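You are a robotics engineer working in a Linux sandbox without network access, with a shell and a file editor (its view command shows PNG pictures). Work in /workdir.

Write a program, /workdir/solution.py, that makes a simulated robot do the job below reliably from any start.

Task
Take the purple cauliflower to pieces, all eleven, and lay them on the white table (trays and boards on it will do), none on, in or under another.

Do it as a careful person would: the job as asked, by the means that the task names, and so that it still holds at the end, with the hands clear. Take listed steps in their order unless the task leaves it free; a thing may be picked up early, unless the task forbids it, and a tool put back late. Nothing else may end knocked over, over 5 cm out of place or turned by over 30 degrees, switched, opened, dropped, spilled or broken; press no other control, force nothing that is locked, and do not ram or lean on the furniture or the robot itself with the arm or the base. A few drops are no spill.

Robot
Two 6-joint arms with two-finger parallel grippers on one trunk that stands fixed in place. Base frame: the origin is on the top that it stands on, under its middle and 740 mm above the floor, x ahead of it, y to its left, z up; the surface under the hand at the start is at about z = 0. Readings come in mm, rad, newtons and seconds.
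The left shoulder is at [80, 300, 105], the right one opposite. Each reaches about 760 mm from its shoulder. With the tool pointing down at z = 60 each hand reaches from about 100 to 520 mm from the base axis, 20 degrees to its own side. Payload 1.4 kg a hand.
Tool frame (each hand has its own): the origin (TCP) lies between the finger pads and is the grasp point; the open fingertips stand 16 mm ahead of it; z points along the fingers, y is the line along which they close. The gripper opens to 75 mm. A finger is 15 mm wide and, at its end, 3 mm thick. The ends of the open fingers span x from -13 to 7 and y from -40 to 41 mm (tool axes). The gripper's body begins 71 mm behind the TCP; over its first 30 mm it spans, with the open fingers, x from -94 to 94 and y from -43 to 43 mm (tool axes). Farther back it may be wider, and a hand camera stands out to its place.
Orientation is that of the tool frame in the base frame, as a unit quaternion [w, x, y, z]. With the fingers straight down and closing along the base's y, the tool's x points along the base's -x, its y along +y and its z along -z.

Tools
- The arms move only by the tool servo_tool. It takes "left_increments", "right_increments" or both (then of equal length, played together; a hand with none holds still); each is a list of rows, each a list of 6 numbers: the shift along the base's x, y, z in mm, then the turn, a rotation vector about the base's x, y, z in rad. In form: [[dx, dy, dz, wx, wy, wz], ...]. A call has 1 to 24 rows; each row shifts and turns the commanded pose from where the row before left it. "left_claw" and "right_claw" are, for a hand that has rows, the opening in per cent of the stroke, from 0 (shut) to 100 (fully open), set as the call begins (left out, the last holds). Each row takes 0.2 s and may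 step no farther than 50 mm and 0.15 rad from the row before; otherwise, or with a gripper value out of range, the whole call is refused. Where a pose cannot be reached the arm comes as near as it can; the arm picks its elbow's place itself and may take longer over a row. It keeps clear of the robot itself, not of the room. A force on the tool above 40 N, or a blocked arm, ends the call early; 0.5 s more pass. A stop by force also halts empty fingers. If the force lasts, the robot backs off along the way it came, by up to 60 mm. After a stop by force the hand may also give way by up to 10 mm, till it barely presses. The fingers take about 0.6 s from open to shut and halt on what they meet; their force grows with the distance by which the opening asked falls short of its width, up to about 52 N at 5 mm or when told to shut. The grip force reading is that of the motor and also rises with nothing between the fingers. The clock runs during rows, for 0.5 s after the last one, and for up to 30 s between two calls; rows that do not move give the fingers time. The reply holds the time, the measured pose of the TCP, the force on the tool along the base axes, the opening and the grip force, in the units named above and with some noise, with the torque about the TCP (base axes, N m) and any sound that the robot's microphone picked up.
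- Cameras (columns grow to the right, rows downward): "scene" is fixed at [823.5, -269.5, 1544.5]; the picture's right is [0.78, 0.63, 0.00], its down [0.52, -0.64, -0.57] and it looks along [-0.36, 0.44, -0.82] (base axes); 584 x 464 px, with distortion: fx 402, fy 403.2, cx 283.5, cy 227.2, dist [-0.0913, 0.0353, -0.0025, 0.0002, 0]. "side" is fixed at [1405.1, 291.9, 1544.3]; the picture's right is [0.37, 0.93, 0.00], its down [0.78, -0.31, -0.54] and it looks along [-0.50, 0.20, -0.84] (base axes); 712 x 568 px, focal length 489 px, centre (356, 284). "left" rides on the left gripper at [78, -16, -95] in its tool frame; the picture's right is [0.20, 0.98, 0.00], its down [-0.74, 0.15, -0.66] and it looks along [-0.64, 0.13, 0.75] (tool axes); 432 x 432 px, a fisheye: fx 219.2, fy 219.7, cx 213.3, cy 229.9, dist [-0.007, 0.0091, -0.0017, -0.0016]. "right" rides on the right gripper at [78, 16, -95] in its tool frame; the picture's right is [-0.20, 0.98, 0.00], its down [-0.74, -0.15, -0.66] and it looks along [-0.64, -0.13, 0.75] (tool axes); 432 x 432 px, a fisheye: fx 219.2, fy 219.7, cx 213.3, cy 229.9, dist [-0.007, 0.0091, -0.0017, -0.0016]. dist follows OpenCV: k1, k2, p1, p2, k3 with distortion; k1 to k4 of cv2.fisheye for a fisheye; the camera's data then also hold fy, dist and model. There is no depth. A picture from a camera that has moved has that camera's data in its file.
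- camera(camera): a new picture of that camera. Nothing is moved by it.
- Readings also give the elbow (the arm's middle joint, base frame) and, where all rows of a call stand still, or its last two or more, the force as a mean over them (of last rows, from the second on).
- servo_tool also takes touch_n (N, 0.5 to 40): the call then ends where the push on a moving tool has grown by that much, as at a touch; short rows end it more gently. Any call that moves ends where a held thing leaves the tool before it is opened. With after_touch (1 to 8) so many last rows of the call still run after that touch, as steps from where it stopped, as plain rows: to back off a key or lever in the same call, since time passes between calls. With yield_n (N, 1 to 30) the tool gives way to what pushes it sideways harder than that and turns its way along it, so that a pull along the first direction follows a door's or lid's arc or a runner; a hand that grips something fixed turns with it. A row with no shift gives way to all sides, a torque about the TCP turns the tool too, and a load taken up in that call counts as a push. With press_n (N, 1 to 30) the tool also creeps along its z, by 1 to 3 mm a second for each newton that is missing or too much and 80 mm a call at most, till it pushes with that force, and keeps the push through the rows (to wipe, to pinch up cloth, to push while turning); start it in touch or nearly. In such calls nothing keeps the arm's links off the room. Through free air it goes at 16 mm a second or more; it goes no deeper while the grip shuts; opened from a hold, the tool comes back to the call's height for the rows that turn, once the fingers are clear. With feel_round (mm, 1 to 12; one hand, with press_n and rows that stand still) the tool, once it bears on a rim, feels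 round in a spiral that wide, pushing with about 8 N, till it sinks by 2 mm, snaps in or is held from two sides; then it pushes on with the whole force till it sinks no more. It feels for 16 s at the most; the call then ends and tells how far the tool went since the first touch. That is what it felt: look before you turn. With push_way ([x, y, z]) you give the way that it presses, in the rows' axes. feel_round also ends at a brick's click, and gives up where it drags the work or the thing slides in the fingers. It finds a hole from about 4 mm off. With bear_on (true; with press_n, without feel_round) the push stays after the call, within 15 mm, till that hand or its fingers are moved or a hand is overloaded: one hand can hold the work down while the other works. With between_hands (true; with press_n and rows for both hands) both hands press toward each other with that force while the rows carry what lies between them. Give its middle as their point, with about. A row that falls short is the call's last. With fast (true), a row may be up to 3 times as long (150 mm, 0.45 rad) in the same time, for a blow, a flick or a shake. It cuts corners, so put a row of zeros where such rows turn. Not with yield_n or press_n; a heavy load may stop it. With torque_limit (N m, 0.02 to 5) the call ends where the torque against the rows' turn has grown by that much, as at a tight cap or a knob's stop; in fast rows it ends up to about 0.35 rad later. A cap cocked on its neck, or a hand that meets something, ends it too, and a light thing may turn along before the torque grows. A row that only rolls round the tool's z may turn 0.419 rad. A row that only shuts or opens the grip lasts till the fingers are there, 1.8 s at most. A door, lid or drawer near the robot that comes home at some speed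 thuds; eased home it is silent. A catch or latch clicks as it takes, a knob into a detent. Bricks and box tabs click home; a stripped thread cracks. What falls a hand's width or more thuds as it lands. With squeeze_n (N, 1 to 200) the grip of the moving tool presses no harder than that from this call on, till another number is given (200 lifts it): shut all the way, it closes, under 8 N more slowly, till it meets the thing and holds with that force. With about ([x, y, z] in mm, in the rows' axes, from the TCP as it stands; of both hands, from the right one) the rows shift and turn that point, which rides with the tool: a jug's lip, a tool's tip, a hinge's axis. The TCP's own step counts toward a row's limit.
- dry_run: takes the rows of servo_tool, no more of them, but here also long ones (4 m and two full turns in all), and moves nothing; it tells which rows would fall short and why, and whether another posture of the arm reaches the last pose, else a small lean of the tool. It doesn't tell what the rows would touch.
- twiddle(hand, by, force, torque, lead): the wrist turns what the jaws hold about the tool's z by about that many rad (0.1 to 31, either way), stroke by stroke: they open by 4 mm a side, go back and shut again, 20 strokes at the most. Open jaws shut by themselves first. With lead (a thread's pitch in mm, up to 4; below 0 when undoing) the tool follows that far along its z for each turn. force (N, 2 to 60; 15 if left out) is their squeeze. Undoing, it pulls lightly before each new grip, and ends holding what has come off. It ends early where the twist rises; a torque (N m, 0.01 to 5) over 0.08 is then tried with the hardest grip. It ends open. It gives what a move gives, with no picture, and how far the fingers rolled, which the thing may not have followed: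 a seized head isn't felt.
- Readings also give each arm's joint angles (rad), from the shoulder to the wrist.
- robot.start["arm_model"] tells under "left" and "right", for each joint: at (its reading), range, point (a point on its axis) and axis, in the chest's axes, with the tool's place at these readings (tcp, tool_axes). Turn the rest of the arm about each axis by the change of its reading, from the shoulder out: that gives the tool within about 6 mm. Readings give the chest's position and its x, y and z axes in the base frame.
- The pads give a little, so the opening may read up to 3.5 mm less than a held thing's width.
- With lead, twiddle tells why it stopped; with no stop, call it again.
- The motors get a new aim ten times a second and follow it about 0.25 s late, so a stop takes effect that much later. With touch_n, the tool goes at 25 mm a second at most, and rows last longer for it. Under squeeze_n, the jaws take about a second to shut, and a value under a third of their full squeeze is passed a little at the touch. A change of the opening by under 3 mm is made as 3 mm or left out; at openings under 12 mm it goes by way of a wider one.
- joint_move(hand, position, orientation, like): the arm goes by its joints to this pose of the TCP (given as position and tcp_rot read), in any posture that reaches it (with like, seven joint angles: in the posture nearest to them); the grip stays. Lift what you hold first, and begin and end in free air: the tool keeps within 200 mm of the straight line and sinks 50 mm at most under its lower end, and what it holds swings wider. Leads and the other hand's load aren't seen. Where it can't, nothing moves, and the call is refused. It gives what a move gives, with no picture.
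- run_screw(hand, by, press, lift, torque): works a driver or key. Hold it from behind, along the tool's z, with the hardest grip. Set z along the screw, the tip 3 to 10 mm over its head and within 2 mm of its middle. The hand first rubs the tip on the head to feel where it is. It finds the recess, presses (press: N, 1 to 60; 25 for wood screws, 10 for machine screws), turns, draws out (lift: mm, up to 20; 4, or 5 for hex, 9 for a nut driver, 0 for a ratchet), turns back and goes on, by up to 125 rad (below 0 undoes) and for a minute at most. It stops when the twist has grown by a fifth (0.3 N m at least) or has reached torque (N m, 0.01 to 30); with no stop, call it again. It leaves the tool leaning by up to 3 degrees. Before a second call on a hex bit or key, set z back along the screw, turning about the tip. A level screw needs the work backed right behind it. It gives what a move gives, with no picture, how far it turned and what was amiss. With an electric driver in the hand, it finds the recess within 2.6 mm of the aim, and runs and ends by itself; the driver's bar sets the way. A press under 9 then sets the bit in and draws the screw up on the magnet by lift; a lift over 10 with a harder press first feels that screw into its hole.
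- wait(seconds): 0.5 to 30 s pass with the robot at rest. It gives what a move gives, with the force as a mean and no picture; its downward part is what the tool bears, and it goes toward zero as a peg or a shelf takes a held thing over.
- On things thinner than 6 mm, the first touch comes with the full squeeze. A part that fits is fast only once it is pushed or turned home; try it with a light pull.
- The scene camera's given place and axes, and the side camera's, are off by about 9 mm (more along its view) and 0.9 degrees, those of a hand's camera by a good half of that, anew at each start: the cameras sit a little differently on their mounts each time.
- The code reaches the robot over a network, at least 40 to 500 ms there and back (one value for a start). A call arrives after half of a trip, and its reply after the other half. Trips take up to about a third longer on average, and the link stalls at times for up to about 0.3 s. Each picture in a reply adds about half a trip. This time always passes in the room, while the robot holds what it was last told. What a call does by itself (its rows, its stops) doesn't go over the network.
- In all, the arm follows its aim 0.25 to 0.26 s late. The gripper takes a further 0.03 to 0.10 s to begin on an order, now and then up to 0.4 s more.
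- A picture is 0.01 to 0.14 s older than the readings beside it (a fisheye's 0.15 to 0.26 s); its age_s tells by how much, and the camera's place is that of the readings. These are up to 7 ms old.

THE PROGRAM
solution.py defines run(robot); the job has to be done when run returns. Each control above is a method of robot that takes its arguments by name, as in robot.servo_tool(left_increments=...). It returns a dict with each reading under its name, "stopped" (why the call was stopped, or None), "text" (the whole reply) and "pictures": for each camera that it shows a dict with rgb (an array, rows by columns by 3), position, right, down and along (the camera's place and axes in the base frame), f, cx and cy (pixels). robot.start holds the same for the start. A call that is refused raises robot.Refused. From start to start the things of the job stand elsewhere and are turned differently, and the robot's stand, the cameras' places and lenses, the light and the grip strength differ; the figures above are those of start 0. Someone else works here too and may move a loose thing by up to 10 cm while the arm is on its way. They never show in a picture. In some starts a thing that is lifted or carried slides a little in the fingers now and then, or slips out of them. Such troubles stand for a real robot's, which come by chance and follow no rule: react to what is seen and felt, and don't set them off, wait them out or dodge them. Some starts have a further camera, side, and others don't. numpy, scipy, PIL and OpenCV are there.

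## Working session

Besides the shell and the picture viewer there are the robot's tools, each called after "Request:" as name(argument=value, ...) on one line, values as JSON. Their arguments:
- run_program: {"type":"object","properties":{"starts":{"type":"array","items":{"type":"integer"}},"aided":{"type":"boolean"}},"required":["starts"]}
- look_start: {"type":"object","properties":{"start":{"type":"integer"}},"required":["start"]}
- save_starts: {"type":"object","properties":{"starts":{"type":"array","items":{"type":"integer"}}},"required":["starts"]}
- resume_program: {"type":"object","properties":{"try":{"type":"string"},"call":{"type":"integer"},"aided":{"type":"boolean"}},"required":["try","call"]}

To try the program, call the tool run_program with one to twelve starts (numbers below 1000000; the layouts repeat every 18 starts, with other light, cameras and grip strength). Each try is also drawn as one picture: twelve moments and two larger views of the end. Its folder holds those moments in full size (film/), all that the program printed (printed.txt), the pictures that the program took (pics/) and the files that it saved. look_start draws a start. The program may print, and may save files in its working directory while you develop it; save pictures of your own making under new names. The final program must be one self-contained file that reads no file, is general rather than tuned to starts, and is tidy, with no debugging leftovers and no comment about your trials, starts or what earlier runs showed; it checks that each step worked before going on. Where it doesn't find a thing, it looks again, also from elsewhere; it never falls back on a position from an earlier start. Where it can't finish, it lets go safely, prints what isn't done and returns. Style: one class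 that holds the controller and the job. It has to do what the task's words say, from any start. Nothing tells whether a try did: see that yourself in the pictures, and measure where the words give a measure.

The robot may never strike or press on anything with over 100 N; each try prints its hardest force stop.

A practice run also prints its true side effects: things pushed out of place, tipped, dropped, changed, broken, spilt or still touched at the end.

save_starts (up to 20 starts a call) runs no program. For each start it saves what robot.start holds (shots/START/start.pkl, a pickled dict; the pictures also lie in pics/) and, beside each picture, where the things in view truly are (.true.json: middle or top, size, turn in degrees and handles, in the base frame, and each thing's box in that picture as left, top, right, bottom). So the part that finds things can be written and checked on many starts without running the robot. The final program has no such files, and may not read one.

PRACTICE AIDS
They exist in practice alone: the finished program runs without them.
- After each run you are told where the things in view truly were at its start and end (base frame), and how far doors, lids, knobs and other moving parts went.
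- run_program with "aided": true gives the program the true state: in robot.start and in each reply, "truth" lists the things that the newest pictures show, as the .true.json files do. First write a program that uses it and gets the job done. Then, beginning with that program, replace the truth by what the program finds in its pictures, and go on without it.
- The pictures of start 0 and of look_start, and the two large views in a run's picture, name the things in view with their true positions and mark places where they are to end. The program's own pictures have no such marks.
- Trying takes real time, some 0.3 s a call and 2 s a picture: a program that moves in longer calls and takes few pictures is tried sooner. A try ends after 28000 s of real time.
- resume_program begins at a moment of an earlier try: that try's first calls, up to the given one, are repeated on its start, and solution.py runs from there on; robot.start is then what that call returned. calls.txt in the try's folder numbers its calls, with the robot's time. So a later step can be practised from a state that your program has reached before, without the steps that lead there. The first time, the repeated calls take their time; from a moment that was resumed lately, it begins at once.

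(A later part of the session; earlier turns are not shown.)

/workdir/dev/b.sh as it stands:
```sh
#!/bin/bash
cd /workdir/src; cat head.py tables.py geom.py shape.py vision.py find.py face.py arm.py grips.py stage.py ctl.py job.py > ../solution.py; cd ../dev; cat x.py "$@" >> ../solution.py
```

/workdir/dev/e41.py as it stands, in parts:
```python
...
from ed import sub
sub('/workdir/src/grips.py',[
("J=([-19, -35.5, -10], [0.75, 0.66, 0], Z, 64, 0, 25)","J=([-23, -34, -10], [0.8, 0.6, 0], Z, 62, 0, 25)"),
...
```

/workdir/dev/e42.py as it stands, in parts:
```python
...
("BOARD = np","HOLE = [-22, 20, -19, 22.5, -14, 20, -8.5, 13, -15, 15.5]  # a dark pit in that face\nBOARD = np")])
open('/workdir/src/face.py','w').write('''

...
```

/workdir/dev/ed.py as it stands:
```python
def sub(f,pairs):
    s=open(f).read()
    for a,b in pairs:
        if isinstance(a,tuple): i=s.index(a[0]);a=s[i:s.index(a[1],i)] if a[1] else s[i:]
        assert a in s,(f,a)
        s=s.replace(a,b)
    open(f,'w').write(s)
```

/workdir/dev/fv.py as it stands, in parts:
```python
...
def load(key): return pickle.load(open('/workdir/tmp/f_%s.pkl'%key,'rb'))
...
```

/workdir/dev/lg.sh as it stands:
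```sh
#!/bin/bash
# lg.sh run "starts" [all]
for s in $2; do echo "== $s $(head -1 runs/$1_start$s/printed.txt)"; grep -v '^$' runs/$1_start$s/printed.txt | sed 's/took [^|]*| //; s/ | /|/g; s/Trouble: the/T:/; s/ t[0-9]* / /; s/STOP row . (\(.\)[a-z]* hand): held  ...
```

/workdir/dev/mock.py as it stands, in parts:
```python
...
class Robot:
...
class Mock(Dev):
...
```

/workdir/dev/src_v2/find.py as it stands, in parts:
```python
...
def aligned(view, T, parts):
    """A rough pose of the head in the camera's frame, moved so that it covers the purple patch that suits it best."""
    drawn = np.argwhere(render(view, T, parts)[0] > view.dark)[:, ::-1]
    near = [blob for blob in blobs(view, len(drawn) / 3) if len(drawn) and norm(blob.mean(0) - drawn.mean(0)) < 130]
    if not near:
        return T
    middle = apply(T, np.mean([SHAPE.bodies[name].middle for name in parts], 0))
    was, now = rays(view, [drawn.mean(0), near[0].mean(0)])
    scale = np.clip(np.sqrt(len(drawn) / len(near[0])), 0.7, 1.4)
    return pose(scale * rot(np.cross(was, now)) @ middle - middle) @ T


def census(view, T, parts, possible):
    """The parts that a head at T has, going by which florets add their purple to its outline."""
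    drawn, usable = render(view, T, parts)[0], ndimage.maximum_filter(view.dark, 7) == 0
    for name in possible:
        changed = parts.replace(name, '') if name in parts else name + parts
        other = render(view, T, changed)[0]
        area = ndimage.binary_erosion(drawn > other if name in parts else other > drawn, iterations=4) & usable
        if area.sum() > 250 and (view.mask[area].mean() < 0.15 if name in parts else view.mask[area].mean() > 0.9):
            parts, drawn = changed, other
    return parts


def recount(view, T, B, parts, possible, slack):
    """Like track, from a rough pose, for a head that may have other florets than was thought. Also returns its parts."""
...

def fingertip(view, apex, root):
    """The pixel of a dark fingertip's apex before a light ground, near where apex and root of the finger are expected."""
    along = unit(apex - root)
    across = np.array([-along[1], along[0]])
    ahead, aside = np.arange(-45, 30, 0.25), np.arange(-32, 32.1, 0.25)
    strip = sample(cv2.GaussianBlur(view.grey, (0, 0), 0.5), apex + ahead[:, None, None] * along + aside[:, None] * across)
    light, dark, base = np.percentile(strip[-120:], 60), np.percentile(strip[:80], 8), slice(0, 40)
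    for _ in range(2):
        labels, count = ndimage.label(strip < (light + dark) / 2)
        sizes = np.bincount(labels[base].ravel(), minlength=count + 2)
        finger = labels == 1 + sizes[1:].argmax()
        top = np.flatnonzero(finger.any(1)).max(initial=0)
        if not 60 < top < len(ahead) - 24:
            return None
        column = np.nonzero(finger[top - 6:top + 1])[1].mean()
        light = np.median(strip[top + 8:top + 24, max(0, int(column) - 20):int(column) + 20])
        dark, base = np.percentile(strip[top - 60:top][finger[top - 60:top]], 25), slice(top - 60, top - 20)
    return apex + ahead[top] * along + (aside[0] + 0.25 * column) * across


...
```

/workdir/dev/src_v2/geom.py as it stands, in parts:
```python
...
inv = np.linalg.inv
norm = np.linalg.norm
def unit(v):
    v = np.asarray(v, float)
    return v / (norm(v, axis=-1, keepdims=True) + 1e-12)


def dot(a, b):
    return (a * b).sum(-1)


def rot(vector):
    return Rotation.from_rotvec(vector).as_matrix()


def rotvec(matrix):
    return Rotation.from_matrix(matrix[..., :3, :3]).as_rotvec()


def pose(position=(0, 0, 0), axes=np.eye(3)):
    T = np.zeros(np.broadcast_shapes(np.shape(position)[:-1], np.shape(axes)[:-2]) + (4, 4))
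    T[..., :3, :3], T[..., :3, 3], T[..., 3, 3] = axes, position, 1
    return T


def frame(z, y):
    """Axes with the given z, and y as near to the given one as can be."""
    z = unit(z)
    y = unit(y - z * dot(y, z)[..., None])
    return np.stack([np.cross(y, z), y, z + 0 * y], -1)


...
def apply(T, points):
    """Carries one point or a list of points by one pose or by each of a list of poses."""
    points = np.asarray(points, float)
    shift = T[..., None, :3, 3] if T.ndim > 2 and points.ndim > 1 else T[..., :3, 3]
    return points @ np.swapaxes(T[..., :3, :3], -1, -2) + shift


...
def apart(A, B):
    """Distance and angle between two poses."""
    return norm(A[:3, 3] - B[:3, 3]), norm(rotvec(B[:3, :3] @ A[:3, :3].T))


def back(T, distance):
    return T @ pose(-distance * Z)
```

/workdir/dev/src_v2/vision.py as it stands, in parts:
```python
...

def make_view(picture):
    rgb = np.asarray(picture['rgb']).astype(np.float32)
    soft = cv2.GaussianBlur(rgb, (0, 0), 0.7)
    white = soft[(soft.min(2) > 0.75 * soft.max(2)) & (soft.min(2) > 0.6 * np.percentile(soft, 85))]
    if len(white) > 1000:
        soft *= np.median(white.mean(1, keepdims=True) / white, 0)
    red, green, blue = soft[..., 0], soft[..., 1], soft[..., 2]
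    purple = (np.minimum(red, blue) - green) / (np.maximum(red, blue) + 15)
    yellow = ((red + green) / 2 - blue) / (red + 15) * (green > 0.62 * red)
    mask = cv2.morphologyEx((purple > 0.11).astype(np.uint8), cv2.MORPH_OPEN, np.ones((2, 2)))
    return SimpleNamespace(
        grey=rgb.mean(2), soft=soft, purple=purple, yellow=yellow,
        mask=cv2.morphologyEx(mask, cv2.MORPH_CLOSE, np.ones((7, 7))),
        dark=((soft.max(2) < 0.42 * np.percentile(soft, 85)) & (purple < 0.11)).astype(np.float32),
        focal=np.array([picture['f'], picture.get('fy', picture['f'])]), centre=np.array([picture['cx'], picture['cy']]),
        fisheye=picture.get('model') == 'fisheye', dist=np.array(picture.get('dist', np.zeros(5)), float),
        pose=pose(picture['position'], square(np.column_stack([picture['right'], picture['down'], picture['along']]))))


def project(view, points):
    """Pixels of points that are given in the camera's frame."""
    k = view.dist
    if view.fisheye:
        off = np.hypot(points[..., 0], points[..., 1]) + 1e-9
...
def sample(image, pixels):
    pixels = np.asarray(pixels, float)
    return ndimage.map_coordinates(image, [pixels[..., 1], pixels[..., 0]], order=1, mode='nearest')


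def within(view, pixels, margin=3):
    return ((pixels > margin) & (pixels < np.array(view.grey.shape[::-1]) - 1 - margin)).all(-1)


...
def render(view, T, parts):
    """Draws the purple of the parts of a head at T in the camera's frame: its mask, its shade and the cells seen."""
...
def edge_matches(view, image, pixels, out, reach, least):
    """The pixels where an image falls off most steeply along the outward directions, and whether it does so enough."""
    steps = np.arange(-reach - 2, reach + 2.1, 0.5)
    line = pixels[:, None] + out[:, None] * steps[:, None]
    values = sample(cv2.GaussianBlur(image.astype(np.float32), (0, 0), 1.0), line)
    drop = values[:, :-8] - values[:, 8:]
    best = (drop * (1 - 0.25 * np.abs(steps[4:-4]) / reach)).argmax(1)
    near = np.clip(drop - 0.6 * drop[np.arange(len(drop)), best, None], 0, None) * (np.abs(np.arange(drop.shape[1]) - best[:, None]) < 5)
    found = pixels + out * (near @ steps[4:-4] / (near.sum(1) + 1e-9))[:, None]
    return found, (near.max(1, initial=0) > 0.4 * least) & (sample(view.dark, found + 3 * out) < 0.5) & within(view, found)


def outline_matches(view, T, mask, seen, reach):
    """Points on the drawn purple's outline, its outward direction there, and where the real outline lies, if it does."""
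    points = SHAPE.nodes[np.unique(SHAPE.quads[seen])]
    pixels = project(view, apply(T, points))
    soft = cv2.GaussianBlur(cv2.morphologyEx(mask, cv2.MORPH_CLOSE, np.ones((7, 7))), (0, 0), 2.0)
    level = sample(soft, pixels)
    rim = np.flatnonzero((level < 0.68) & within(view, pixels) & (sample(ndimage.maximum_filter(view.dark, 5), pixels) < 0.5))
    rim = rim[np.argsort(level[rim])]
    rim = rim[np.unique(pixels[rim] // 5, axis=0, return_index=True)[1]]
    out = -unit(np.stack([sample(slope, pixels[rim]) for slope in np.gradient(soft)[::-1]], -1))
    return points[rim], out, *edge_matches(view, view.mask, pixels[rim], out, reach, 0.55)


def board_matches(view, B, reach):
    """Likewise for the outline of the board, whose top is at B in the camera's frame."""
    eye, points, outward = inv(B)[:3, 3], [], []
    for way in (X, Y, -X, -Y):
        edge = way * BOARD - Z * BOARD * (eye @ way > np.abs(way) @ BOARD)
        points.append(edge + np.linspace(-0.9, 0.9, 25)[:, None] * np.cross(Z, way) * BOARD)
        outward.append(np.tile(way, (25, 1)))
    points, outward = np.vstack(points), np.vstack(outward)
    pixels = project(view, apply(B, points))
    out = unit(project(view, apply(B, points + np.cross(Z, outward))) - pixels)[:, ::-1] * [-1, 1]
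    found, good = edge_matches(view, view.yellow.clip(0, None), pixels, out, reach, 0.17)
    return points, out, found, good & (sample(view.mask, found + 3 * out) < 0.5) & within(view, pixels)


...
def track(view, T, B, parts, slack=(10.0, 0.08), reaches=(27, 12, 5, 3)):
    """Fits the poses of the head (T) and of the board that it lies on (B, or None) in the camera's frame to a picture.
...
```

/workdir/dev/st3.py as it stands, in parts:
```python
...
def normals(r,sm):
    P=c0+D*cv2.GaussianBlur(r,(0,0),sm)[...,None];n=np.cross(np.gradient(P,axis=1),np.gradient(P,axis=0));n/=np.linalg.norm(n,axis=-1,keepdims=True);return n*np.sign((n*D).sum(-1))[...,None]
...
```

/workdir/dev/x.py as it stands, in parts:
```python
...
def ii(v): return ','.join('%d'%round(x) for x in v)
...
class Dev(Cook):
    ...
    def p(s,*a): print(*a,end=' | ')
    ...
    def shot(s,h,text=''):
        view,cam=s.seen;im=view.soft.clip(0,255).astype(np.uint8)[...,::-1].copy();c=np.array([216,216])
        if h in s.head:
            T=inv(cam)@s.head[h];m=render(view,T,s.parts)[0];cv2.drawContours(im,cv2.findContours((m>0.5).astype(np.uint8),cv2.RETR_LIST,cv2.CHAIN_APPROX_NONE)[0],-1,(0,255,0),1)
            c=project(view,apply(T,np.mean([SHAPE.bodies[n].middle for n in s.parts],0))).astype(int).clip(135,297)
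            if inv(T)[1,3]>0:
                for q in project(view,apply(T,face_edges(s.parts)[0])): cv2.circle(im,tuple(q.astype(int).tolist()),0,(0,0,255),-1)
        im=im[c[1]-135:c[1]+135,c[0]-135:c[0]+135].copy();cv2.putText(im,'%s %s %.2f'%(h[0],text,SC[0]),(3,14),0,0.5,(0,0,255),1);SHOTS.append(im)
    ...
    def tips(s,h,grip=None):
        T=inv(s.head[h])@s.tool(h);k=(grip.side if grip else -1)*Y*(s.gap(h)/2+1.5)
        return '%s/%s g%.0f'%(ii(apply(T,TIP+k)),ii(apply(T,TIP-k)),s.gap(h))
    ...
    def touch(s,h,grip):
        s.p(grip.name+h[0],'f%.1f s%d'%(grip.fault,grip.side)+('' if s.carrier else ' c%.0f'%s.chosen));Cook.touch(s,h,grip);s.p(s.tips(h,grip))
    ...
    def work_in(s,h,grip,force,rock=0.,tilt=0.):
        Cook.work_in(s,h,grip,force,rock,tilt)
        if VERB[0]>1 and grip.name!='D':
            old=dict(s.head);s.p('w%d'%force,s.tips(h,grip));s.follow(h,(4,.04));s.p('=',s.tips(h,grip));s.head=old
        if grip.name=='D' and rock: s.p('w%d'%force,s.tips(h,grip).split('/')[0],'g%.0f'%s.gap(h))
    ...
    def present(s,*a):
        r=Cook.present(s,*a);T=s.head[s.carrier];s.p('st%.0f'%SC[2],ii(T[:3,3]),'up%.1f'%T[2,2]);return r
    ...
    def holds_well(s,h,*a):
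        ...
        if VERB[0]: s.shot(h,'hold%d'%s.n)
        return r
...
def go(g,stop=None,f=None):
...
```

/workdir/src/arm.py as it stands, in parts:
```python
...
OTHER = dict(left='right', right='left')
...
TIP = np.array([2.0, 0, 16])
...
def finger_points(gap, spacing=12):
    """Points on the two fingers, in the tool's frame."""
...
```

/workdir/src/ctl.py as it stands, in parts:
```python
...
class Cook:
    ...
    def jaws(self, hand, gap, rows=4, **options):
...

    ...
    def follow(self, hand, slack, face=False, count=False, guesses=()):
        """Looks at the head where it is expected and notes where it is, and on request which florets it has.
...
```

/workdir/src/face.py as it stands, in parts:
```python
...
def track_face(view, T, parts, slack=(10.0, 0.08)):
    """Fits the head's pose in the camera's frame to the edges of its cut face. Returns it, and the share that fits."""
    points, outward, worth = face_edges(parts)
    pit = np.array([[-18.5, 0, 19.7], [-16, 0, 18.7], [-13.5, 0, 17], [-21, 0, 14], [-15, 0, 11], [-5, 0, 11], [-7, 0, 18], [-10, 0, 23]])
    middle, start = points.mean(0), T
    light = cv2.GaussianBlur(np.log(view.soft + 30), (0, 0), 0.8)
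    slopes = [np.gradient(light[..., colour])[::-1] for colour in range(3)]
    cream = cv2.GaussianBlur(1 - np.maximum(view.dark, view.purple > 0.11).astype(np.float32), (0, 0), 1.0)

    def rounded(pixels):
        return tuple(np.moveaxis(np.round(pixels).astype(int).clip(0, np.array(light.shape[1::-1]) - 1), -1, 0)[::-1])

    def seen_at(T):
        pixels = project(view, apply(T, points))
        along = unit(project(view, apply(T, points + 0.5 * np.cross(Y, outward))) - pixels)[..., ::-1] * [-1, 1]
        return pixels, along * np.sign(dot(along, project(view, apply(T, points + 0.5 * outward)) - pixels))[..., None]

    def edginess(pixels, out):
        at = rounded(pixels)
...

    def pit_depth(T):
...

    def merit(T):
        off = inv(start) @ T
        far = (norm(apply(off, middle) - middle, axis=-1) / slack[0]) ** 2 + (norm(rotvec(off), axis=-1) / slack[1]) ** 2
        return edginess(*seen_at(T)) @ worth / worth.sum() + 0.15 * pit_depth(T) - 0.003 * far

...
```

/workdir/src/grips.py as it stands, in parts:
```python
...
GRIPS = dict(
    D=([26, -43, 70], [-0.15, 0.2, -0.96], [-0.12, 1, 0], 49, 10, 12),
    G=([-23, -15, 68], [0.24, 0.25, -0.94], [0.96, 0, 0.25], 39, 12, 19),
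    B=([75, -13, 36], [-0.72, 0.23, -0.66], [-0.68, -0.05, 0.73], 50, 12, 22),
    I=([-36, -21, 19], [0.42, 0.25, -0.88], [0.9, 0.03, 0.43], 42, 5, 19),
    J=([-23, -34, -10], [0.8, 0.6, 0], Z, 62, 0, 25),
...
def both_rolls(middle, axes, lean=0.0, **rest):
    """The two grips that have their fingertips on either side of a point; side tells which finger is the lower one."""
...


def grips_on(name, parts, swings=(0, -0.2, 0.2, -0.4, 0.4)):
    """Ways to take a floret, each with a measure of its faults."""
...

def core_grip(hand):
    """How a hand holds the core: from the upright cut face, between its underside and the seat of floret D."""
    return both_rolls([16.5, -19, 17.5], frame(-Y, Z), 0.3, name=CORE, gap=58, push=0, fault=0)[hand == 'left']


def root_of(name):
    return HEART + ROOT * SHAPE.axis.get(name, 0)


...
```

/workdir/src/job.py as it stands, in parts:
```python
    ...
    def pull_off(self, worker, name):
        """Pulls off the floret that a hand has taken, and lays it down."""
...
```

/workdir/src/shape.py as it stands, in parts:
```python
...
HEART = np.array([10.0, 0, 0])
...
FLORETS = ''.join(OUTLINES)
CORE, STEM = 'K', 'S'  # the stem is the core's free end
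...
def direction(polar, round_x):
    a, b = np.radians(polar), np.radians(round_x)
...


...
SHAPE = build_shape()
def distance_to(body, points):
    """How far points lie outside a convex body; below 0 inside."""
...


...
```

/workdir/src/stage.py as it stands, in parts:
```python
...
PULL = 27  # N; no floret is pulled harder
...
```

```bash
cd /workdir && cat > dev/t33.py <<'E'
exec(open('dev/mock.py').read().split("if __name__")[0])
keys=[open('runs/134_start%d/printed.txt'%s).readline().split()[1] for s in range(42,54)]
for s,k in zip(range(42,54),keys):
    R=pickle.load(open('tmp/b134/f_%s.pkl'%k,'rb'));o=[]
    for r in R:
        if r['k'].get('count') and r['carrier'] and r['good']:
            d=inv(r['old'])@r['new'];c=np.array([20,-30,30]);nx=[n for n in GRIPS if n in r['parts']][0]
            o.append('%s%d/%d'%(nx,norm(apply(d,c)-c),np.degrees(norm(rotvec(d)))))
    print(s,k,' '.join(o))
E
python dev/t33.py; sed -n 1,60p dev/mock.py | cut -c1-200
```

```text
42 d5343 G6/8 G11/5 B2/1 B3/6 I7/3 I6/2 I7/3 J3/1 H10/15
43 d507 G7/6 G7/3 B9/5 I4/4 J3/0 J5/0 J3/1 J3/0 J30/4 J3/2 J2/2 J1/1
44 d1719 G7/2 G6/3 B8/3 I12/3 J8/6 H7/5 E10/2 F6/4 C10/1 A9/0
45 d5843 G13/7 G6/4 B8/5 B5/3 I6/3 J6/0 J2/4 J4/2 J1/2 J3/1 J8/3
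46 d7616 G9/6 G6/2 B8/5 I6/3 J1/1 J4/2 J2/2 J7/3 J40/4 H3/7 E8/10 F3/4 C7/3 A30/3
47 d2625 G4/2 G4/0 B8/2 B3/3 I8/2 J3/2 J4/2 J6/3 J7/1 J20/4 H12/5 E11/11 F8/4
48 d1757 G4/1 G6/3 G3/4 G5/1 B6/4 B3/4 I8/2 J5/5 H8/4 E12/6 F9/4 C12/4
49 d5096 G8/6 G6/3 B4/5 B7/2 I1/3 J4/1 J6/0 J2/1 J11/5 H7/3 E4/4 F9/5 C11/2 A40/2
50 d8246 G10/5 G14/9 G5/4 G3/6 G8/3 B15/3 I5/6 J7/3 H7/5 E8/4 F61/3
51 d4197 G8/8 G5/3 G5/1 B8/2 B10/0 I3/1 I5/0 I6/2 J7/1 J3/0 J14/2
52 d5159 G24/9 G22/5 B7/6 B3/4 I12/1 J5/1 J4/2 H7/6 E12/11 F6/5 C8/1 A150/1 A116/1 A89/4
53 d3041 G7/8 G13/4 B5/4 B5/4 I5/2 J2/1 J6/2 H3/2 E10/7 F34/1 F4/3 C2/2 A40/2
import sys,json,os
os.environ['OMP_NUM_THREADS']='1';os.environ['OPENBLAS_NUM_THREADS']='1'
for _f in 'head tables geom shape vision find face arm grips stage ctl+job'.split(): exec(compile(''.join(open('/workdir/src/%s.py'%_g).read() for _g in _f.split('+')),_f,'exec'))
exec(open('/workdir/dev/x.py').read());TAG='m'
def Mtruth(t):
    c=[x for x in t if x['name']=='purple cauliflower'][0];return pose(c['centre'],rot(np.radians(c['yaw'])*Z))@pose([0,19.5,-19.5])
class Robot:
    class Refused(Exception): pass
    def __init__(r,n):
        r.start=pickle.load(open('/workdir/shots/%d/start.pkl'%n,'rb'));r.M=None
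        for f in ('scene','side','left','right'):
            try: r.M=Mtruth(json.load(open('/workdir/shots/%d/pics/000_%s.true.json'%(n,f)))['things']);break
            except Exception: pass
        r.t=0;r.worst=0
    def servo_tool(r,**a):
        g=r.g;out=dict(stopped=None,text='')
        for h in HANDS:
            if h+'_increments' not in a: continue
            q=g.angles(h);T=r.T[h]
            for row in a[h+'_increments']:
                assert norm(row[:3])<=50 and norm(row[3:])<=.15
                T=pose(T[:3,3]+row[:3],rot(row[3:])@T[:3,:3]);q2=inverse(g.ideal[h],T,q,0)
                if q2 is None: r.miss+=1
                else: q=q2
            r.T[h]=T;P=forward(g.ideal[h],q)[0];x=Rotation.from_matrix(P[:3,:3]).as_quat();j=np.zeros(7);j[JOINTS]=q
            out.update({h+'_position':P[:3,3],h+'_tcp_rot':[x[3],*x[:3]],h+'_joint angles':j})
            if h+'_claw' in a: out[h+'_finger_gap']=a[h+'_claw']*.75 or 36
            n=len(a[h+'_increments'])
        r.t+=.2*n+.7;out['time']=r.t
        if r.miss: print('MISS%d'%r.miss,end=' ');r.miss=0
        return out
class Mock(Dev):
    def __init__(s,robot):
        Cook.__init__(s,robot);s.n=0;s.key='m';robot.g=s;robot.T=dict(s.aim);robot.miss=0;s.stop=None
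    def keep(s,*a): pass
    def shot(s,*a): pass
    def follow(s,*a,**k): return True
    def patches(s,h): return []
    def look_down(s,h,t):
        s.travel(h,s.eye_pose(h,np.array([*t,0.]),330));return [(apply(s.robot.M,[20,-37,35]),5000)]
    def identify(s,h,spot,side):
        s.travel(h,s.eye_pose(h,spot,215,side));M=s.robot.M;s.head=dict.fromkeys(HANDS,M);s.p(ii(M[:3,3]),'yaw%d'%np.degrees(np.arctan2(M[1,0],M[0,0])))
        if 'D' in s.parts: s.tray=M@pose([20.6,-37.4,0]);s.board=dict.fromkeys(HANDS,s.tray)
        s.calibrate(h);return True
    def touch(s,h,grip):
        s.p(grip.name,h[0],'f%.1f s%d'%(grip.fault,grip.side),'' if s.carrier else 'cost%.1f'%s.chosen);Cook.touch(s,h,grip)
    def take(s,h,grip): Cook.take(s,h,grip)
    def holds_well(s,h,*a): return True
    def exert(s,h,f,pt,tools=None):
        if tools is None: return Cook.exert(s,h,f,pt,tools)
        return Cook.exert(s,h,0*f,pt,tools)
    def work_in(s,h,grip,force,rock=0.,tilt=0.):
        Cook.work_in(s,h,grip,force,rock,tilt);s.loose+=tilt>.12
    def raise_up(s,h,name):
        if name!='D': return Cook.raise_up(s,h,name)
        pts=s.points_on(h,name);s.line(h,pose(45*Z)@s.aim[h]);s.note_parts(s.parts.replace('D',''));s.load[h]=pts;s.robot.M=s.head[h];return False
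    def pull(s,h,name):
        s.brace(HANDS);s.exert(h,27*Z,root_of(name));return True
if __name__=='__main__':
  for n in map(int,sys.argv[1:]):
```

```bash
cd /workdir && cat dev/ed.py; cp -r src dev/src_v3; cat > dev/f3.py <<'E'
TAG='d'
def run(robot):
    g=Dev(robot,STATE);VERB[0]=1
    def f():
        holder,w=g.carrier,OTHER[g.carrier];g.holds_well(holder)
        grip=g.present(grips_on('B',g.parts),PULL);g.touch(w,grip)
        def look(t):
            old=dict(g.head);g.follow(w,(4,.04));g.p(t,g.tips(w,grip));g.shot(w,t);g.head=old
        look('touch')
        for force,tilt in ((12,0),(12,0.05),(12,0.1),(13,0.15),(14,0.2),(16,0.2),(18,0.25)):
            g.work_in(w,grip,force,rock=0.16,tilt=tilt);look('w%d'%force)
            if g.loose: break
            g.jaws(w,0,1,squeeze_n=7)
        g.jaws(w,0,4,squeeze_n=12);g.work_in(w,grip,0);g.jaws(w,0,6,squeeze_n=24);look('shut')
        g.pull_off(w,'B');g.holds_well(holder)
    go(g,f=f)
E
(echo "STATE='d5843_125'"; cat dev/f3.py) > dev/f3s.py; bash dev/b.sh f3s.py
```

```text
def sub(f,pairs):
    s=open(f).read()
    for a,b in pairs:
        if isinstance(a,tuple): i=s.index(a[0]);a=s[i:s.index(a[1],i)] if a[1] else s[i:]
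        assert a in s,(f,a)
        s=s.replace(a,b)
    open(f,'w').write(s)
```

Request:
resume_program(try="134_start45", call=125)

```text
start 45: the program ran to its end; ended at 291 s after 40 calls; force stops 0; side effects: cf core is still touched; floret p2 is still touched; picture: runs/135_start45/film.png
truly, at the start (base frame, mm): white table top [345.0, -31.0, 0.0], turned 90.0 degrees; purple cauliflower middle [183.0, -66.0, 31.0], turned 92.0 degrees; purple floret middle [181.0, -4.0, 30.0], turned 92.0 degrees; purple floret middle [183.0, -15.0, 55.0], turned 92.0 degrees; purple floret middle [206.0, -15.0, 33.0], turned 92.0 degrees; purple floret middle [183.0, -41.0, 71.0], turned 92.0 degrees; purple floret middle [206.0, -37.0, 56.0], turned 92.0 degrees; purple floret middle [222.0, -40.0, 32.0], turned 92.0 degrees; purple floret middle [191.0, -68.0, 67.0], turned 92.0 degrees; purple floret middle [218.0, -66.0, 38.0], turned 92.0 degrees; purple floret middle [187.0, -86.0, 55.0], turned 92.0 degrees; yellow parts board middle [200.0, -45.0, 6.0], turned -88.0 degrees; crank knob middle [305.0, -250.0, -222.0], turned 90.0 degrees; grinding ring middle [310.0, 195.0, -231.0], turned -90.0 degrees; blue parts board middle [305.0, -165.0, -244.0], turned -90.0 degrees; bearing wheel middle [220.0, 195.0, -233.0], turned -90.0 degrees
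truly, at the end (base frame, mm): white table top [345.0, -31.0, 0.0], turned 90.0 degrees; purple cauliflower middle [350.0, 47.0, 146.0], turned -72.0 degrees; purple floret middle [368.0, -2.0, 180.0], turned -72.0 degrees; purple floret middle [340.0, 5.0, 182.0], turned -72.0 degrees; purple floret middle [356.0, -8.0, 156.0], turned -72.0 degrees; purple floret middle [475.0, 264.0, 12.0], turned -141.0 degrees; purple floret middle [329.0, 7.0, 151.0], turned -72.0 degrees; purple floret middle [347.0, 3.0, 130.0], turned -72.0 degrees; purple floret middle [450.0, -289.0, 14.0], turned 118.0 degrees; purple floret middle [336.0, 26.0, 121.0], turned -72.0 degrees; purple floret middle [322.0, 58.0, 140.0], turned -72.0 degrees; purple floret middle [337.0, 48.0, 119.0], turned -72.0 degrees; yellow parts board middle [200.0, -45.0, 6.0], turned -88.0 degrees; catch drawer middle [235.0, 30.0, -222.0], turned -90.0 degrees; blue parts board middle [305.0, 115.0, -231.0], turned -90.0 degrees; hopper lid middle [305.0, -85.0, -229.0], turned -90.0 degrees
```

```bash
cd /workdir && bash dev/lg.sh 135 45 all | cut -c1-900; W=900 bash dev/lg.sh 135 45 all; cp tmp/m_d5843r.png tmp/v.png
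```

```text
== 45 key d5843r
key d5843r
hold 0.57 -2,-2,0 -1,-1,-1° g36.5|st6 345,62,142 up0.4|Br f0.0 s-1|70,-14,44/48,-16,69 g30|touch 72,-13,43/50,-15,68 g30|w12 64,-9,38/43,-11,64 g30|<pop>|w12 58,-7,35/38,-9,62 g30|<snap>|shut 58,-5,37/38,-7,59 g27|-(26:25) g27,36|
CRASH Traceback (most recent call last):
  File "solution.py", line 1859, in go
    try: (f or g.work)()
         ~~~~~~~~~~~~~^^
  File "solution.py", line 1889, in f
    g.pull_off(w,'B');g.holds_well(holder)
    ~~~~~~~~~~^^^^^^^
  File "solution.py", line 1645, in pull_off
    raise Trouble('the floret does not come off')
<run_path>.T: floret does not come off
END @165 cpu5 ABCEFHIJK
== 45 key d5843r
key d5843r
hold 0.57 -2,-2,0 -1,-1,-1° g36.5|st6 345,62,142 up0.4|Br f0.0 s-1|70,-14,44/48,-16,69 g30|touch 72,-13,43/50,-15,68 g30|w12 64,-9,38/43,-11,64 g30|<pop>|w12 58,-7,35/38,-9,62 g30|<snap>|shut 58,-5,37/38,-7,59 g27|-(26:25) g27,36|
CRASH Traceback (most recent call last):
  File "solution.py", line 1859, in go
    try: (f or g.work)()
         ~~~~~~~~~~~~~^^
  File "solution.py", line 1889, in f
    g.pull_off(w,'B');g.holds_well(holder)
    ~~~~~~~~~~^^^^^^^
  File "solution.py", line 1645, in pull_off
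    raise Trouble('the floret does not come off')
<run_path>.T: floret does not come off
END @165 cpu5 ABCEFHIJK
```

View /workdir/tmp/v.png

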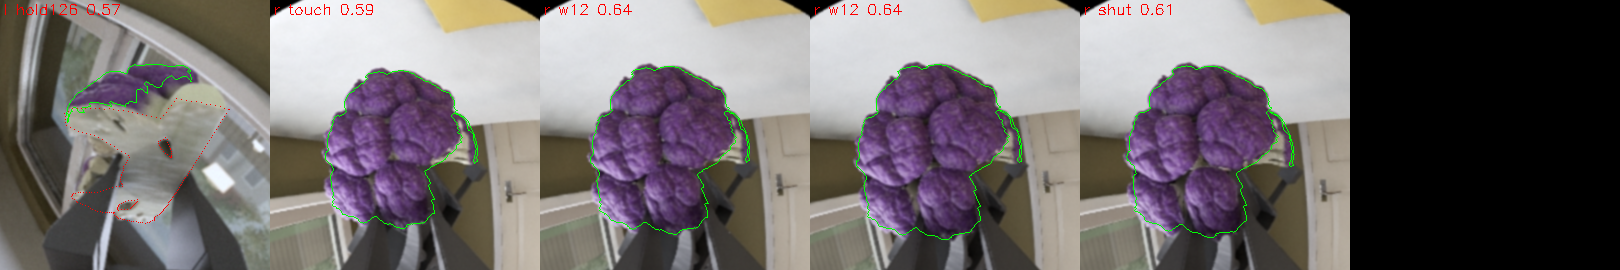

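```bash
cd /workdir && cat > dev/e43.py <<'E'
exec(open('dev/ed.py').read())
sub('src/vision.py',[
("def make_view(picture):\n","def make_view(picture, fingers=()):\n    \"\"\"A picture with its camera's data and its masks. The fingers are lists of points in the camera's frame.\"\"\"\n"),
("    return SimpleNamespace(\n        grey=","    view = SimpleNamespace(\n        grey="),
("picture['along']]))))\n","""picture['along']]))))
    view.fingers = np.zeros_like(view.grey)
    for points in fingers:
        cv2.fillConvexPoly(view.fingers, cv2.convexHull(project(view, points).astype(np.int32)), 1)
    view.fingers = ndimage.maximum_filter(view.fingers, 9)
    return view
"""),
(" & (sample(view.dark, found + 3 * out) < 0.5) & within(view, found)"," & (sample(view.fingers, found) < 0.5) & within(view, found)"),
("(sample(ndimage.maximum_filter(view.dark, 5), pixels) < 0.5))","(sample(view.fingers, pixels) < 0.5))"),
("good & (sample(view.mask, found + 3 * out) < 0.5)","good & (sample(view.mask + view.dark, found + 3 * out) < 0.5)"),
])
sub('src/find.py',[
("[0] > view.dark)","[0] > view.fingers)"),
(("def census(","def fingertip("),'''def recount(view, starts, B, parts, loose, slack):
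    """Like track, from some starts, for a head that may have other florets than was thought. Also returns its parts.

    Of the florets that it was thought to have, a number were heard to come loose."""
    middle, thought = np.array([15, -25, 25]), len(parts)
    pixel = norm(apply(starts[0], middle)) / view.focal[0]
    near = np.max([render(view, T, FLORETS)[0] for T in starts], 0)
    near = (ndimage.maximum_filter(near, int(24 / pixel)) > 0) & (view.fingers == 0)

    def fit(parts):
        fits = []
        for start in starts:
            T, board, score = track(view, start, B, parts, slack)
            drawn = render(view, T, parts)[0]
            wrong = ndimage.binary_opening((drawn != view.mask) & near, iterations=round(1.3 / pixel)).sum() * pixel ** 2
            off = np.array([norm(apply(T, middle) - apply(start, middle)), apart(T, start)[1]]) / slack
            unheard = max(thought - len(parts) - loose, len(parts) - thought, 0)
            fits.append(SimpleNamespace(found=(T, board, score, parts), drawn=drawn, cost=wrong + 40 * off @ off + 200 * unheard - 200 * score))
        return min(fits, key=lambda fit: fit.cost)

    best = fit(parts)
    for _ in range(4):
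        T, _, _, parts = best.found
        rivals = []
        for changed in (parts.replace(name, '') if name in parts else name + parts for name in FLORETS):
            differs = (render(view, T, changed)[0] != best.drawn) & near
            if (differs & (best.drawn != view.mask)).sum() > max(0.3 * differs.sum(), 60 / pixel ** 2):
                rivals.append(fit(changed))
        rival = min(rivals, key=lambda fit: fit.cost, default=best)
        if rival.cost > best.cost - 60:
            break
        best = rival
    return best.found


'''),
])
sub('src/face.py',[
("    middle, start = points.mean(0), T\n","""    middle, start = points.mean(0), T
    crowns = SHAPE.cells[render(view, T, parts)[2]]
    crowns = crowns[::len(crowns) // 120 + 1]
    purple = cv2.GaussianBlur(np.maximum(view.mask, 0.6 * np.maximum(view.dark, view.fingers)), (0, 0), 1.5)
"""),
("        return edginess(*seen_at(T)) @ worth / worth.sum() + 0.15 * pit_depth(T) - 0.003 * far",
"""        crowned = purple[rounded(project(view, apply(T, crowns)))].sum(-1) / (len(crowns) + 20)
        return edginess(*seen_at(T)) @ worth / worth.sum() + 0.15 * pit_depth(T) + 0.3 * crowned - 0.003 * far"""),
])
E
python dev/e43.py; cat > dev/t34.py <<'E'
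exec(open('dev/fv.py').read().split("if __name__=='__main__':\n    F=")[0])
def fingers_at(mount,gap):
    P=apply(inv(mount),finger_points(gap,6));return np.split(P,2)
def mv(r,gap): return make_view(r['pic'],fingers_at(inv(r['tool'])@r['cam'],gap))
if __name__=='__main__':
  for s in map(int,sys.argv[1:]):
    k=open('runs/134_start%d/printed.txt'%s).readline().split()[1]
    R=pickle.load(open('tmp/b134/f_%s.pkl'%k,'rb'));o=[];t=time.time()
    for r in R:
        if r['k'].get('count') and r['carrier'] and r['carrier']!=r['h'] and not r['a'][1]:
            nx=[n for n in GRIPS if n in r['parts']][0];v=mv(r,GRIPS[nx][3]);T0=inv(r['cam'])@r['old']
            T,_,sc,parts=recount(v,[T0],None,r['parts'],1,(14,.1));d=inv(T0)@T;c=np.array([20,-30,30])
            ch=''.join('-'+n for n in r['parts'] if n not in parts)+''.join('+'+n for n in parts if n not in r['parts'])
            o.append('%d%s:%d/%d/%.0f%s'%(r['n'],nx,norm(apply(d,c)-c),np.degrees(norm(rotvec(d))),100*sc,' ['+ch+']' if ch else ''))
    print(s,k,'%.0fs'%(time.time()-t),' '.join(o))
E
(python dev/t34.py 42 43 44 45 46 47 > tmp/a.txt 2>&1 &  python dev/t34.py 48 49 50 51 52 53 > tmp/b.txt 2>&1; wait); cat tmp/a.txt tmp/b.txt
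```

```text
42 d5343 6s 115G:11/5/67 153B:3/6/66 189B:8/2/70 225I:6/4/67 256I:4/2/67 288I:4/3/72 334J:2/2/68 370H:1/6/73 [-H] 404H:4/2/27 [-H] 413H:5/1/37 [-H] 423H:6/4/65 [-F-H]
43 d507 6s 111G:7/2/73 147B:6/3/65 183I:2/3/73 219J:3/1/70 247J:12/1/76 [-J] 269J:5/1/70 [-J] 289J:4/2/67 [-J] 309J:8/2/73 [-J] 341J:3/2/62 [-J] 363J:2/2/66 [-J] 384J:1/1/67 [-J]
44 d1719 4s 135G:7/2/67 169B:8/6/71 203I:10/2/64 236J:5/6/66 272H:3/3/79 305E:15/2/64 340F:3/4/58 375C:7/3/68 409A:6/3/60 420A:6/1/56 431A:5/3/55 442A:5/3/54
45 d5843 7s 95G:5/4/68 132B:6/4/68 162B:5/2/81 [-B] 172I:6/4/69 206J:6/1/69 232J:0/3/73 [-H-J] 252J:4/2/71 [-J] 273J:4/2/71 [-J] 294J:8/2/76 [-J] 315J:10/2/78 [-J]
46 d7616 6s 91G:5/2/73 125B:6/5/69 160I:3/0/64 196J:2/1/70 225J:5/2/72 [-J] 246J:8/3/76 [-J] 268J:3/5/72 [-J] 294J:6/8/70 [-J] 303H:3/7/70 352E:6/2/57 380F:4/10/66 415C:6/3/77 450A:11/3/73
47 d2625 7s 101G:2/1/70 136B:4/3/67 166B:3/3/74 [-B] 176I:6/1/61 211J:3/2/66 240J:7/3/67 [-J] 262J:7/4/57 [-J] 284J:5/2/60 [-J] 305J:12/2/71 [-J] 315H:10/7/77 367E:14/10/54 406F:3/0/53
48 d1757 7s 90G:2/4/65 115G:2/4/64 139G:1/0/75 [-G] 147B:3/3/68 171B:2/3/72 202I:7/5/66 246J:4/4/64 281H:7/5/76 334E:9/3/69 365F:14/5/68 413C:12/5/65 447A:11/8/63 457A:13/5/58 468A:12/8/64 480A:16/4/60
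49 d5096 5s 115G:9/4/70 149B:5/5/63 184B:6/1/69 215I:2/3/64 251J:5/1/62 280J:7/0/61 [-J] 301J:2/1/63 [-J] 323J:5/2/62 [-J] 332H:8/3/74 367E:3/5/72 400F:6/4/69 434C:10/1/76 496A:10/4/65
50 d8246 9s 100G:9/2/59 [-I] 122G:5/2/74 [-I] 149G:4/5/61 [-I] 176G:8/2/68 [-I] 208B:12/4/62 [-I] 240I:6/6/67 [-I] 250J:7/2/61 303H:7/6/58 339E:8/3/54 389F:9/9/64 399F:10/9/59 408F:12/5/61 418F:11/8/61
51 d4197 6s 117G:5/1/74 154B:7/4/72 185B:8/2/76 [-B] 196I:3/1/73 225I:4/0/69 253I:5/2/67 296J:4/1/66 325J:6/0/70 [-J] 346J:6/1/70 [-J]
52 d5159 7s 98G:22/5/72 132B:7/2/67 163B:2/4/66 [-B] 174I:6/2/63 207J:5/2/66 236J:5/2/55 [-J] 246H:7/7/76 280E:10/9/49 307F:6/6/56 341C:4/1/63 377A:0/0/0 [-A] 385A:0/0/0 [-A] 393A:0/0/0 [-A] 401A:0/0/0 [-A]
53 d3041 5s 102G:13/2/67 138B:6/4/65 174B:4/3/67 207I:3/3/62 241J:2/1/72 271J:5/2/73 [-J] 280H:4/2/65 312E:7/3/56 343F:10/6/70 368F:4/3/70 402C:2/8/78 438A:12/5/73
```

```bash
cd /workdir && cat > dev/t35.py <<'E'
exec(open('dev/t34.py').read().split("if __name__=='__main__':\n  for s")[0])
run=sys.argv[1]
for s in map(int,sys.argv[2:]):
    k=open('runs/%s_start%d/printed.txt'%(run,s)).readline().split()[1]
    R=pickle.load(open('tmp/b%s/f_%s.pkl'%(run,k),'rb'));o=[];t=time.time();H=None;last=None;ims=[]
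    for r in R:
        if r['a'][0] in((5,.12),(4,.08)) and (r['a'][0]==(4,.08) or r['parts']!=last):
            last=r['parts'];G=core_grip(r['h']).pose
            if r['a'][0]==(4,.08): H=None;last=None;continue
            v=mv(r,36);M=inv(r['cam'])@r['tool']
            if H is None: H=inv(G)
            T,sc=track_face(v,M@H,r['parts'],(5,.12));H=inv(M)@T;off=inv(G)@inv(H)
            o.append('%d%s:%s/%s/%.0f'%(r['n'],[n for n in 'DGBIJHEFCAK' if n in last][0],ii(apply(off,TIP)-TIP),ii(np.degrees(rotvec(off))),100*sc))
    print(s,r['h'][0],' '.join(o))
E
(python dev/t35.py 134 42 43 44 45 46 47 > tmp/a.txt 2>&1 &  python dev/t35.py 134 48 49 50 51 52 53 > tmp/b.txt 2>&1; wait); cat tmp/a.txt tmp/b.txt
```

```text
42 r 104G:-1,-2,-1/-1,-1,0/65 146B:-2,-1,0/-3,-3,-1/66 217I:0,1,-2/-9,-6,-7/79 313I:0,-2,-2/0,0,0/78 327J:0,-2,-3/-4,0,1/87 363H:1,1,-2/-10,6,2/55
43 r 89G:-3,-1,-8/-7,-5,3/79 99G:0,-2,2/1,1,0/75 142B:-2,-1,0/-5,-5,0/77 176I:-3,0,1/-6,-5,0/85 213J:-2,0,0/-5,-5,-1/79
44 l 125G:0,2,0/1,0,0/85 164B:0,2,1/-3,0,-3/75 198I:2,3,-3/-2,1,-2/44 230J:0,-2,2/-11,-3,-12/48 266H:-2,0,0/8,-1,-2/76 299E:-2,-1,0/9,-1,-4/69 333F:-3,-2,0/10,0,-5/42 370C:-2,-2,-2/11,1,-7/51 404A:-1,-1,-3/12,2,-8/49
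45 r 84G:-1,-3,-1/-1,-1,1/64 126B:-2,-2,-1/-2,-1,-1/57 166I:-3,-1,0/-1,-2,-4/72 201J:-3,-1,-1/-4,-3,-3/75 248J:-1,-1,-1/-7,1,-2/50
46 r 82G:0,-2,-1/0,0,-1/67 121B:-2,-2,-2/-2,-2,-2/76 154I:-1,0,-5/-4,0,-3/73 190J:-2,0,-3/-8,0,-1/60 298H:1,2,-4/-16,8,1/47 326H:-1,-2,-1/0,-1,-1/41 335H:0,-2,0/0,-2,-1/45 348E:2,-2,-1/0,1,0/46 376F:0,-2,-1/-2,1,0/47 409C:2,0,-2/-10,1,1/48 444A:1,0,-2/-10,1,0/67
47 l 90G:-1,-2,-1/-1,-2,0/78 130B:-1,-2,-2/-3,-3,1/79 170I:0,0,-2/-7,-5,-3/84 204J:1,-1,-4/-7,-4,-4/82 309H:3,-1,-6/-8,-3,-3/46 340H:6,-2,-5/0,0,0/61 350H:-5,-1,1/5,-2,-2/61 363E:-5,-2,1/5,-2,-2/46 391E:5,-1,-17/15,-11,1/71 401F:5,-1,-18/15,-10,1/65 431F:-8,-3,-2/2,-17,10/50 441F:5,0,10/-4,9,-6/46
48 l 81G:-1,2,0/2,0,-1/53 143B:0,1,0/0,2,-2/49 196I:1,1,-2/6,3,-4/37 227I:4,0,1/1,0,-1/66 241J:5,0,1/1,0,-2/66 276H:8,-3,-1/-1,1,-9/70 306H:7,0,0/-1,1,-1/53 314H:0,1,0/1,0,-1/52 328E:-1,0,1/3,-1,-2/61 359F:0,1,-1/7,0,-6/38 390F:1,2,-1/2,0,-2/46 406C:1,2,-1/3,1,-5/49 441A:3,1,-4/6,3,-7/45
49 l 83G:-2,-1,-10/-6,-7,2/72 93G:2,-2,4/0,1,1/78 103G:1,-2,2/1,0,-1/81 145B:-2,0,-1/-6,-5,0/69 209I:-1,1,-2/-9,-5,-3/78 245J:-1,2,-2/-9,-3,-6/76 327H:-4,3,0/-8,-3,-3/43 361E:-1,1,-3/-10,-2,-1/47 394F:-2,0,-3/-9,-2,-1/78 430C:-1,2,-3/-14,-1,0/47 459C:-2,-1,3/-2,0,0/66 469C:2,-3,4/4,4,-3/63 487A:6,8,6/-21,16,-8/63 521A:0,-1,-2/-1,0,1/70
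50 r 89G:-1,-3,-1/0,-1,0/66 203B:1,-4,-7/-4,-11,-4/42 234I:-4,-1,-4/-5,-17,-6/77 245J:-4,-1,-5/-4,-19,-7/51 275J:-2,-1,0/1,1,-2/45 285J:-4,-1,2/2,-1,-4/42 298H:-4,-1,2/3,1,-4/45 333E:0,-1,-4/-4,3,-2/39 363E:0,-3,-1/-2,0,0/70 370E:-3,-2,-1/-1,0,0/70 385F:-3,-1,-3/-5,1,-1/66
51 r 107G:-1,-1,0/-5,-3,2/70 147B:-2,-1,1/-4,-4,1/63 189I:-2,0,0/-6,-3,-1/72 278I:1,-3,1/2,1,2/69 290J:1,-2,0/-1,1,2/74
52 r 88G:-1,-3,1/-1,-1,0/66 128B:-2,-2,0/-2,-2,1/61 167I:-2,0,0/-7,-3,-6/72 202J:-2,0,-1/-7,-4,-6/71 240H:1,-1,-3/-6,-2,-6/55 275E:0,0,-1/-6,-2,-5/50 303F:-2,1,0/-8,-2,-5/61 335C:-1,2,-1/-12,-2,-4/55 372A:2,1,-3/-12,3,-7/69
53 r 93G:-1,-2,0/-2,-1,0/66 133B:-3,-1,0/-4,-2,0/56 200I:-3,0,-1/-7,-7,-5/74 236J:-2,1,-2/-7,-8,-6/76 275H:-1,1,-2/-8,-7,-5/48 307E:0,0,-2/-7,-6,-5/52 337F:-3,1,-1/-9,-6,-5/47 397C:0,1,-2/-10,-5,-4/42 431A:-1,1,-1/-10,-4,-4/54
```

```bash
cd /workdir && cat dev/t27.py; cat > dev/e44.py <<'E'
exec(open('dev/ed.py').read())
sub('src/grips.py',[
(("    J=([","TAPER"),'''    A=([56.5, -10, -10], [-0.98, 0.17, 0], Z, 52, 0, 19),
    C=([47, -27, -10], [-0.94, 0.34, 0], Z, 58, 0, 22),
    E=([55.5, -44, 26], [-0.16, 0.72, -0.67], [-0.82, 0.28, 0.49], 58, 0, 12),
    F=([24.5, -44.5, -10], [-0.53, 0.85, 0], Z, 58, 0, 22),
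    H=([3, -45.5, -10], [-0.1, 1, 0], Z, 68, 0, 25),
    J=([-14.5, -36.5, -10], [0.47, 0.88, 0], Z, 64, 0, 25))
'''),
(("def core_grip(","def root_of"),'''def core_grip(hand, parts):
    """How a hand holds the core: from the upright cut face, between its underside and the seat of floret D.

    While B is there, that seat is too narrow for more than the end of a finger."""
    depth = 15 if 'B' in parts else 19
    return both_rolls([16.5, -depth, 17.5], frame(-Y, Z), 0.3, name=CORE, gap=58, push=0, fault=0, depth=depth)[hand == 'left']


def lookouts(mount):
    """Poses of a hand, in the form of grips, in which its camera faces the dome."""
    along = -direction(78, 38)
    cameras = [pose(HEART - 215 * along, frame(along, rot(roll * along) @ X) @ rot(-0.3 * X)) for roll in np.arange(0, 6.2, 0.52)]
    return [SimpleNamespace(pose=camera @ inv(mount), name=CORE, gap=75, push=0, fault=0) for camera in cameras]


'''),
])
E
python dev/e44.py; cat > dev/t36.py <<'E'
exec(open('dev/mock.py').read().split("if __name__")[0])
g=Mock(Robot(1));parts=FLORETS+'K'
for n in GRIPS:
    if n in sys.argv[1]:
        gs=grips_on(n,parts);o=[]
        for x in gs:
            cam=apply(back(x.pose,45),g.nominal['right'][:3,3]);m=np.isin(SHAPE.owner,list(parts));area=(dot(unit(cam-SHAPE.cells[m]),SHAPE.normals[m]).clip(0)*3.4).sum()
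            P=apply(x.pose,finger_points(32,4));d=min([(distance_to(SHAPE.bodies[k],P).min(),k) for k in parts if k not in (n,'K')]+[(99,'-')])
            o.append('%+d f%.1f %s%.0f K%.0f v%d'%(x.side,x.fault,d[1],d[0],distance_to(SHAPE.bodies['K'],P).min(),area))
        print(n,' | '.join(o))
    parts=parts.replace(n,'')
E
python dev/t36.py GBIACEFHJ
```

```text
exec(open('dev/mock.py').read().split("if __name__")[0])
order='DGBIJHEFCA'
r=Robot(0);g=Mock(r)
for name in sys.argv[1]:
  parts=order[order.index(name):]+'K'
  for holder in sys.argv[2].split(','):
    print(name,holder,end=': ')
    for gr in grips_on(name,parts,[float(x) for x in sys.argv[3].split(',')]):
        arms=[g.arm[holder],g.arm[OTHER[holder]]]
        T,_,c=stage(arms,core_grip(holder).pose,gr.pose[None],np.zeros(1),root_of(name),PULL,Z,np.random.default_rng(0),g.angles(holder))
        lag=[np.abs(strain(a,posture(a,T@P)[0],apply(T,root_of(name)),PULL*T[:3,2])).max() for a,P in zip(arms,(core_grip(holder).pose,gr.pose))]
        print('[%s s%d f%.1f c%.1f lag%.2f z%d]'%(ff(gr.pose[:2,2]),gr.side,gr.fault,c,max(lag),T[2,3]),end=' ')
    print()
G -1 f0.0 I1 K38 v2720 | +1 f0.0 I1 K38 v5177 | -1 f0.4 I0 K37 v2141 | +1 f0.4 I0 K37 v4806 | -1 f0.4 I0 K38 v3367 | +1 f0.4 I0 K38 v5392 | -1 f1.8 I-1 K36 v1644 | +1 f1.8 I-1 K36 v4319 | -1 f1.8 I-1 K37 v3992 | +1 f1.8 I-1 K37 v5415
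B -1 f0.0 A6 K37 v6043 | +1 f0.0 A6 K37 v4365 | -1 f0.4 A6 K36 v6034 | +1 f0.4 A6 K36 v5029 | -1 f0.4 A6 K36 v5853 | +1 f0.4 A6 K36 v3627 | -1 f1.8 A6 K35 v5806 | +1 f1.8 A6 K35 v5591 | -1 f1.8 A6 K35 v5494 | +1 f1.8 A6 K35 v2861
I -1 f0.0 J-3 K0 v1557 | +1 f0.0 J-2 K0 v3819 | -1 f0.4 J-2 K-1 v1144 | +1 f0.4 J-2 K-1 v3496 | -1 f0.4 H-7 K1 v2062 | +1 f0.4 J-3 K1 v4014 | -1 f1.8 J-2 K-1 v813 | +1 f1.8 J-2 K-1 v3069 | -1 f1.8 H-13 K2 v2594 | +1 f1.8 J-3 K2 v4033
A -1 f0.0 C7 K9 v4583 | +1 f0.0 C10 K8 v2008 | -1 f4.1 C3 K8 v4318 | +1 f1.7 C7 K9 v2606 | -1 f0.4 C8 K10 v4739 | +1 f0.4 C10 K8 v1443 | -1 f14.2 C-1 K8 v3968 | +1 f14.1 C3 K11 v3161 | -1 f1.8 C7 K11 v4761 | +1 f1.8 C9 K8 v941
C -1 f3.1 E3 K8 v3260 | +1 f5.4 E5 K5 v737 | -1 f6.6 E3 K7 v3318 | +1 f7.4 E5 K6 v1016 | -1 f6.6 E2 K8 v3118 | +1 f6.3 E4 K5 v478 | -1 f14.4 E1 K6 v3317 | +1 f13.6 E4 K7 v1297 | -1 f10.7 E1 K8 v2904 | +1 f7.1 E4 K6 v276
E -1 f0.0 F8 K20 v3156 | +1 f71.9 F-4 K20 v1898 | -1 f1.0 F6 K20 v3131 | +1 f109.9 F-7 K20 v2270 | -1 f0.4 F7 K21 v3058 | +1 f39.8 F-1 K21 v1512 | -1 f6.8 F3 K20 v2982 | +1 f148.8 F-11 K20 v2599 | -1 f1.8 F5 K20 v2854 | +1 f24.4 F2 K20 v1157
F -1 f1.8 H4 K9 v2341 | +1 f2.0 H6 K6 v339 | -1 f7.0 H2 K8 v2445 | +1 f6.2 H5 K7 v506 | -1 f1.1 H4 K9 v2186 | +1 f1.4 H6 K6 v208 | -1 f18.2 H-1 K7 v2497 | +1 f17.0 H1 K8 v701 | -1 f2.4 H4 K9 v1989 | +1 f3.0 H5 K7 v124
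H -1 f0.0 J8 K9 v2152 | +1 f0.0 J10 K6 v198 | -1 f1.1 J6 K8 v2165 | +1 f0.5 J10 K8 v369 | -1 f0.6 J7 K9 v2043 | +1 f0.5 J9 K6 v91 | -1 f9.0 J2 K7 v2078 | +1 f7.9 J6 K9 v589 | -1 f2.4 J6 K9 v1853 | +1 f1.8 J9 K7 v30
J -1 f0.0 -99 K2 v1133 | +1 f0.0 -99 K4 v163 | -1 f0.4 -99 K2 v1074 | +1 f0.4 -99 K5 v258 | -1 f0.4 -99 K2 v1141 | +1 f0.4 -99 K3 v91 | -1 f1.8 -99 K2 v968 | +1 f1.8 -99 K5 v397 | -1 f1.8 -99 K3 v1100 | +1 f1.8 -99 K2 v37
```

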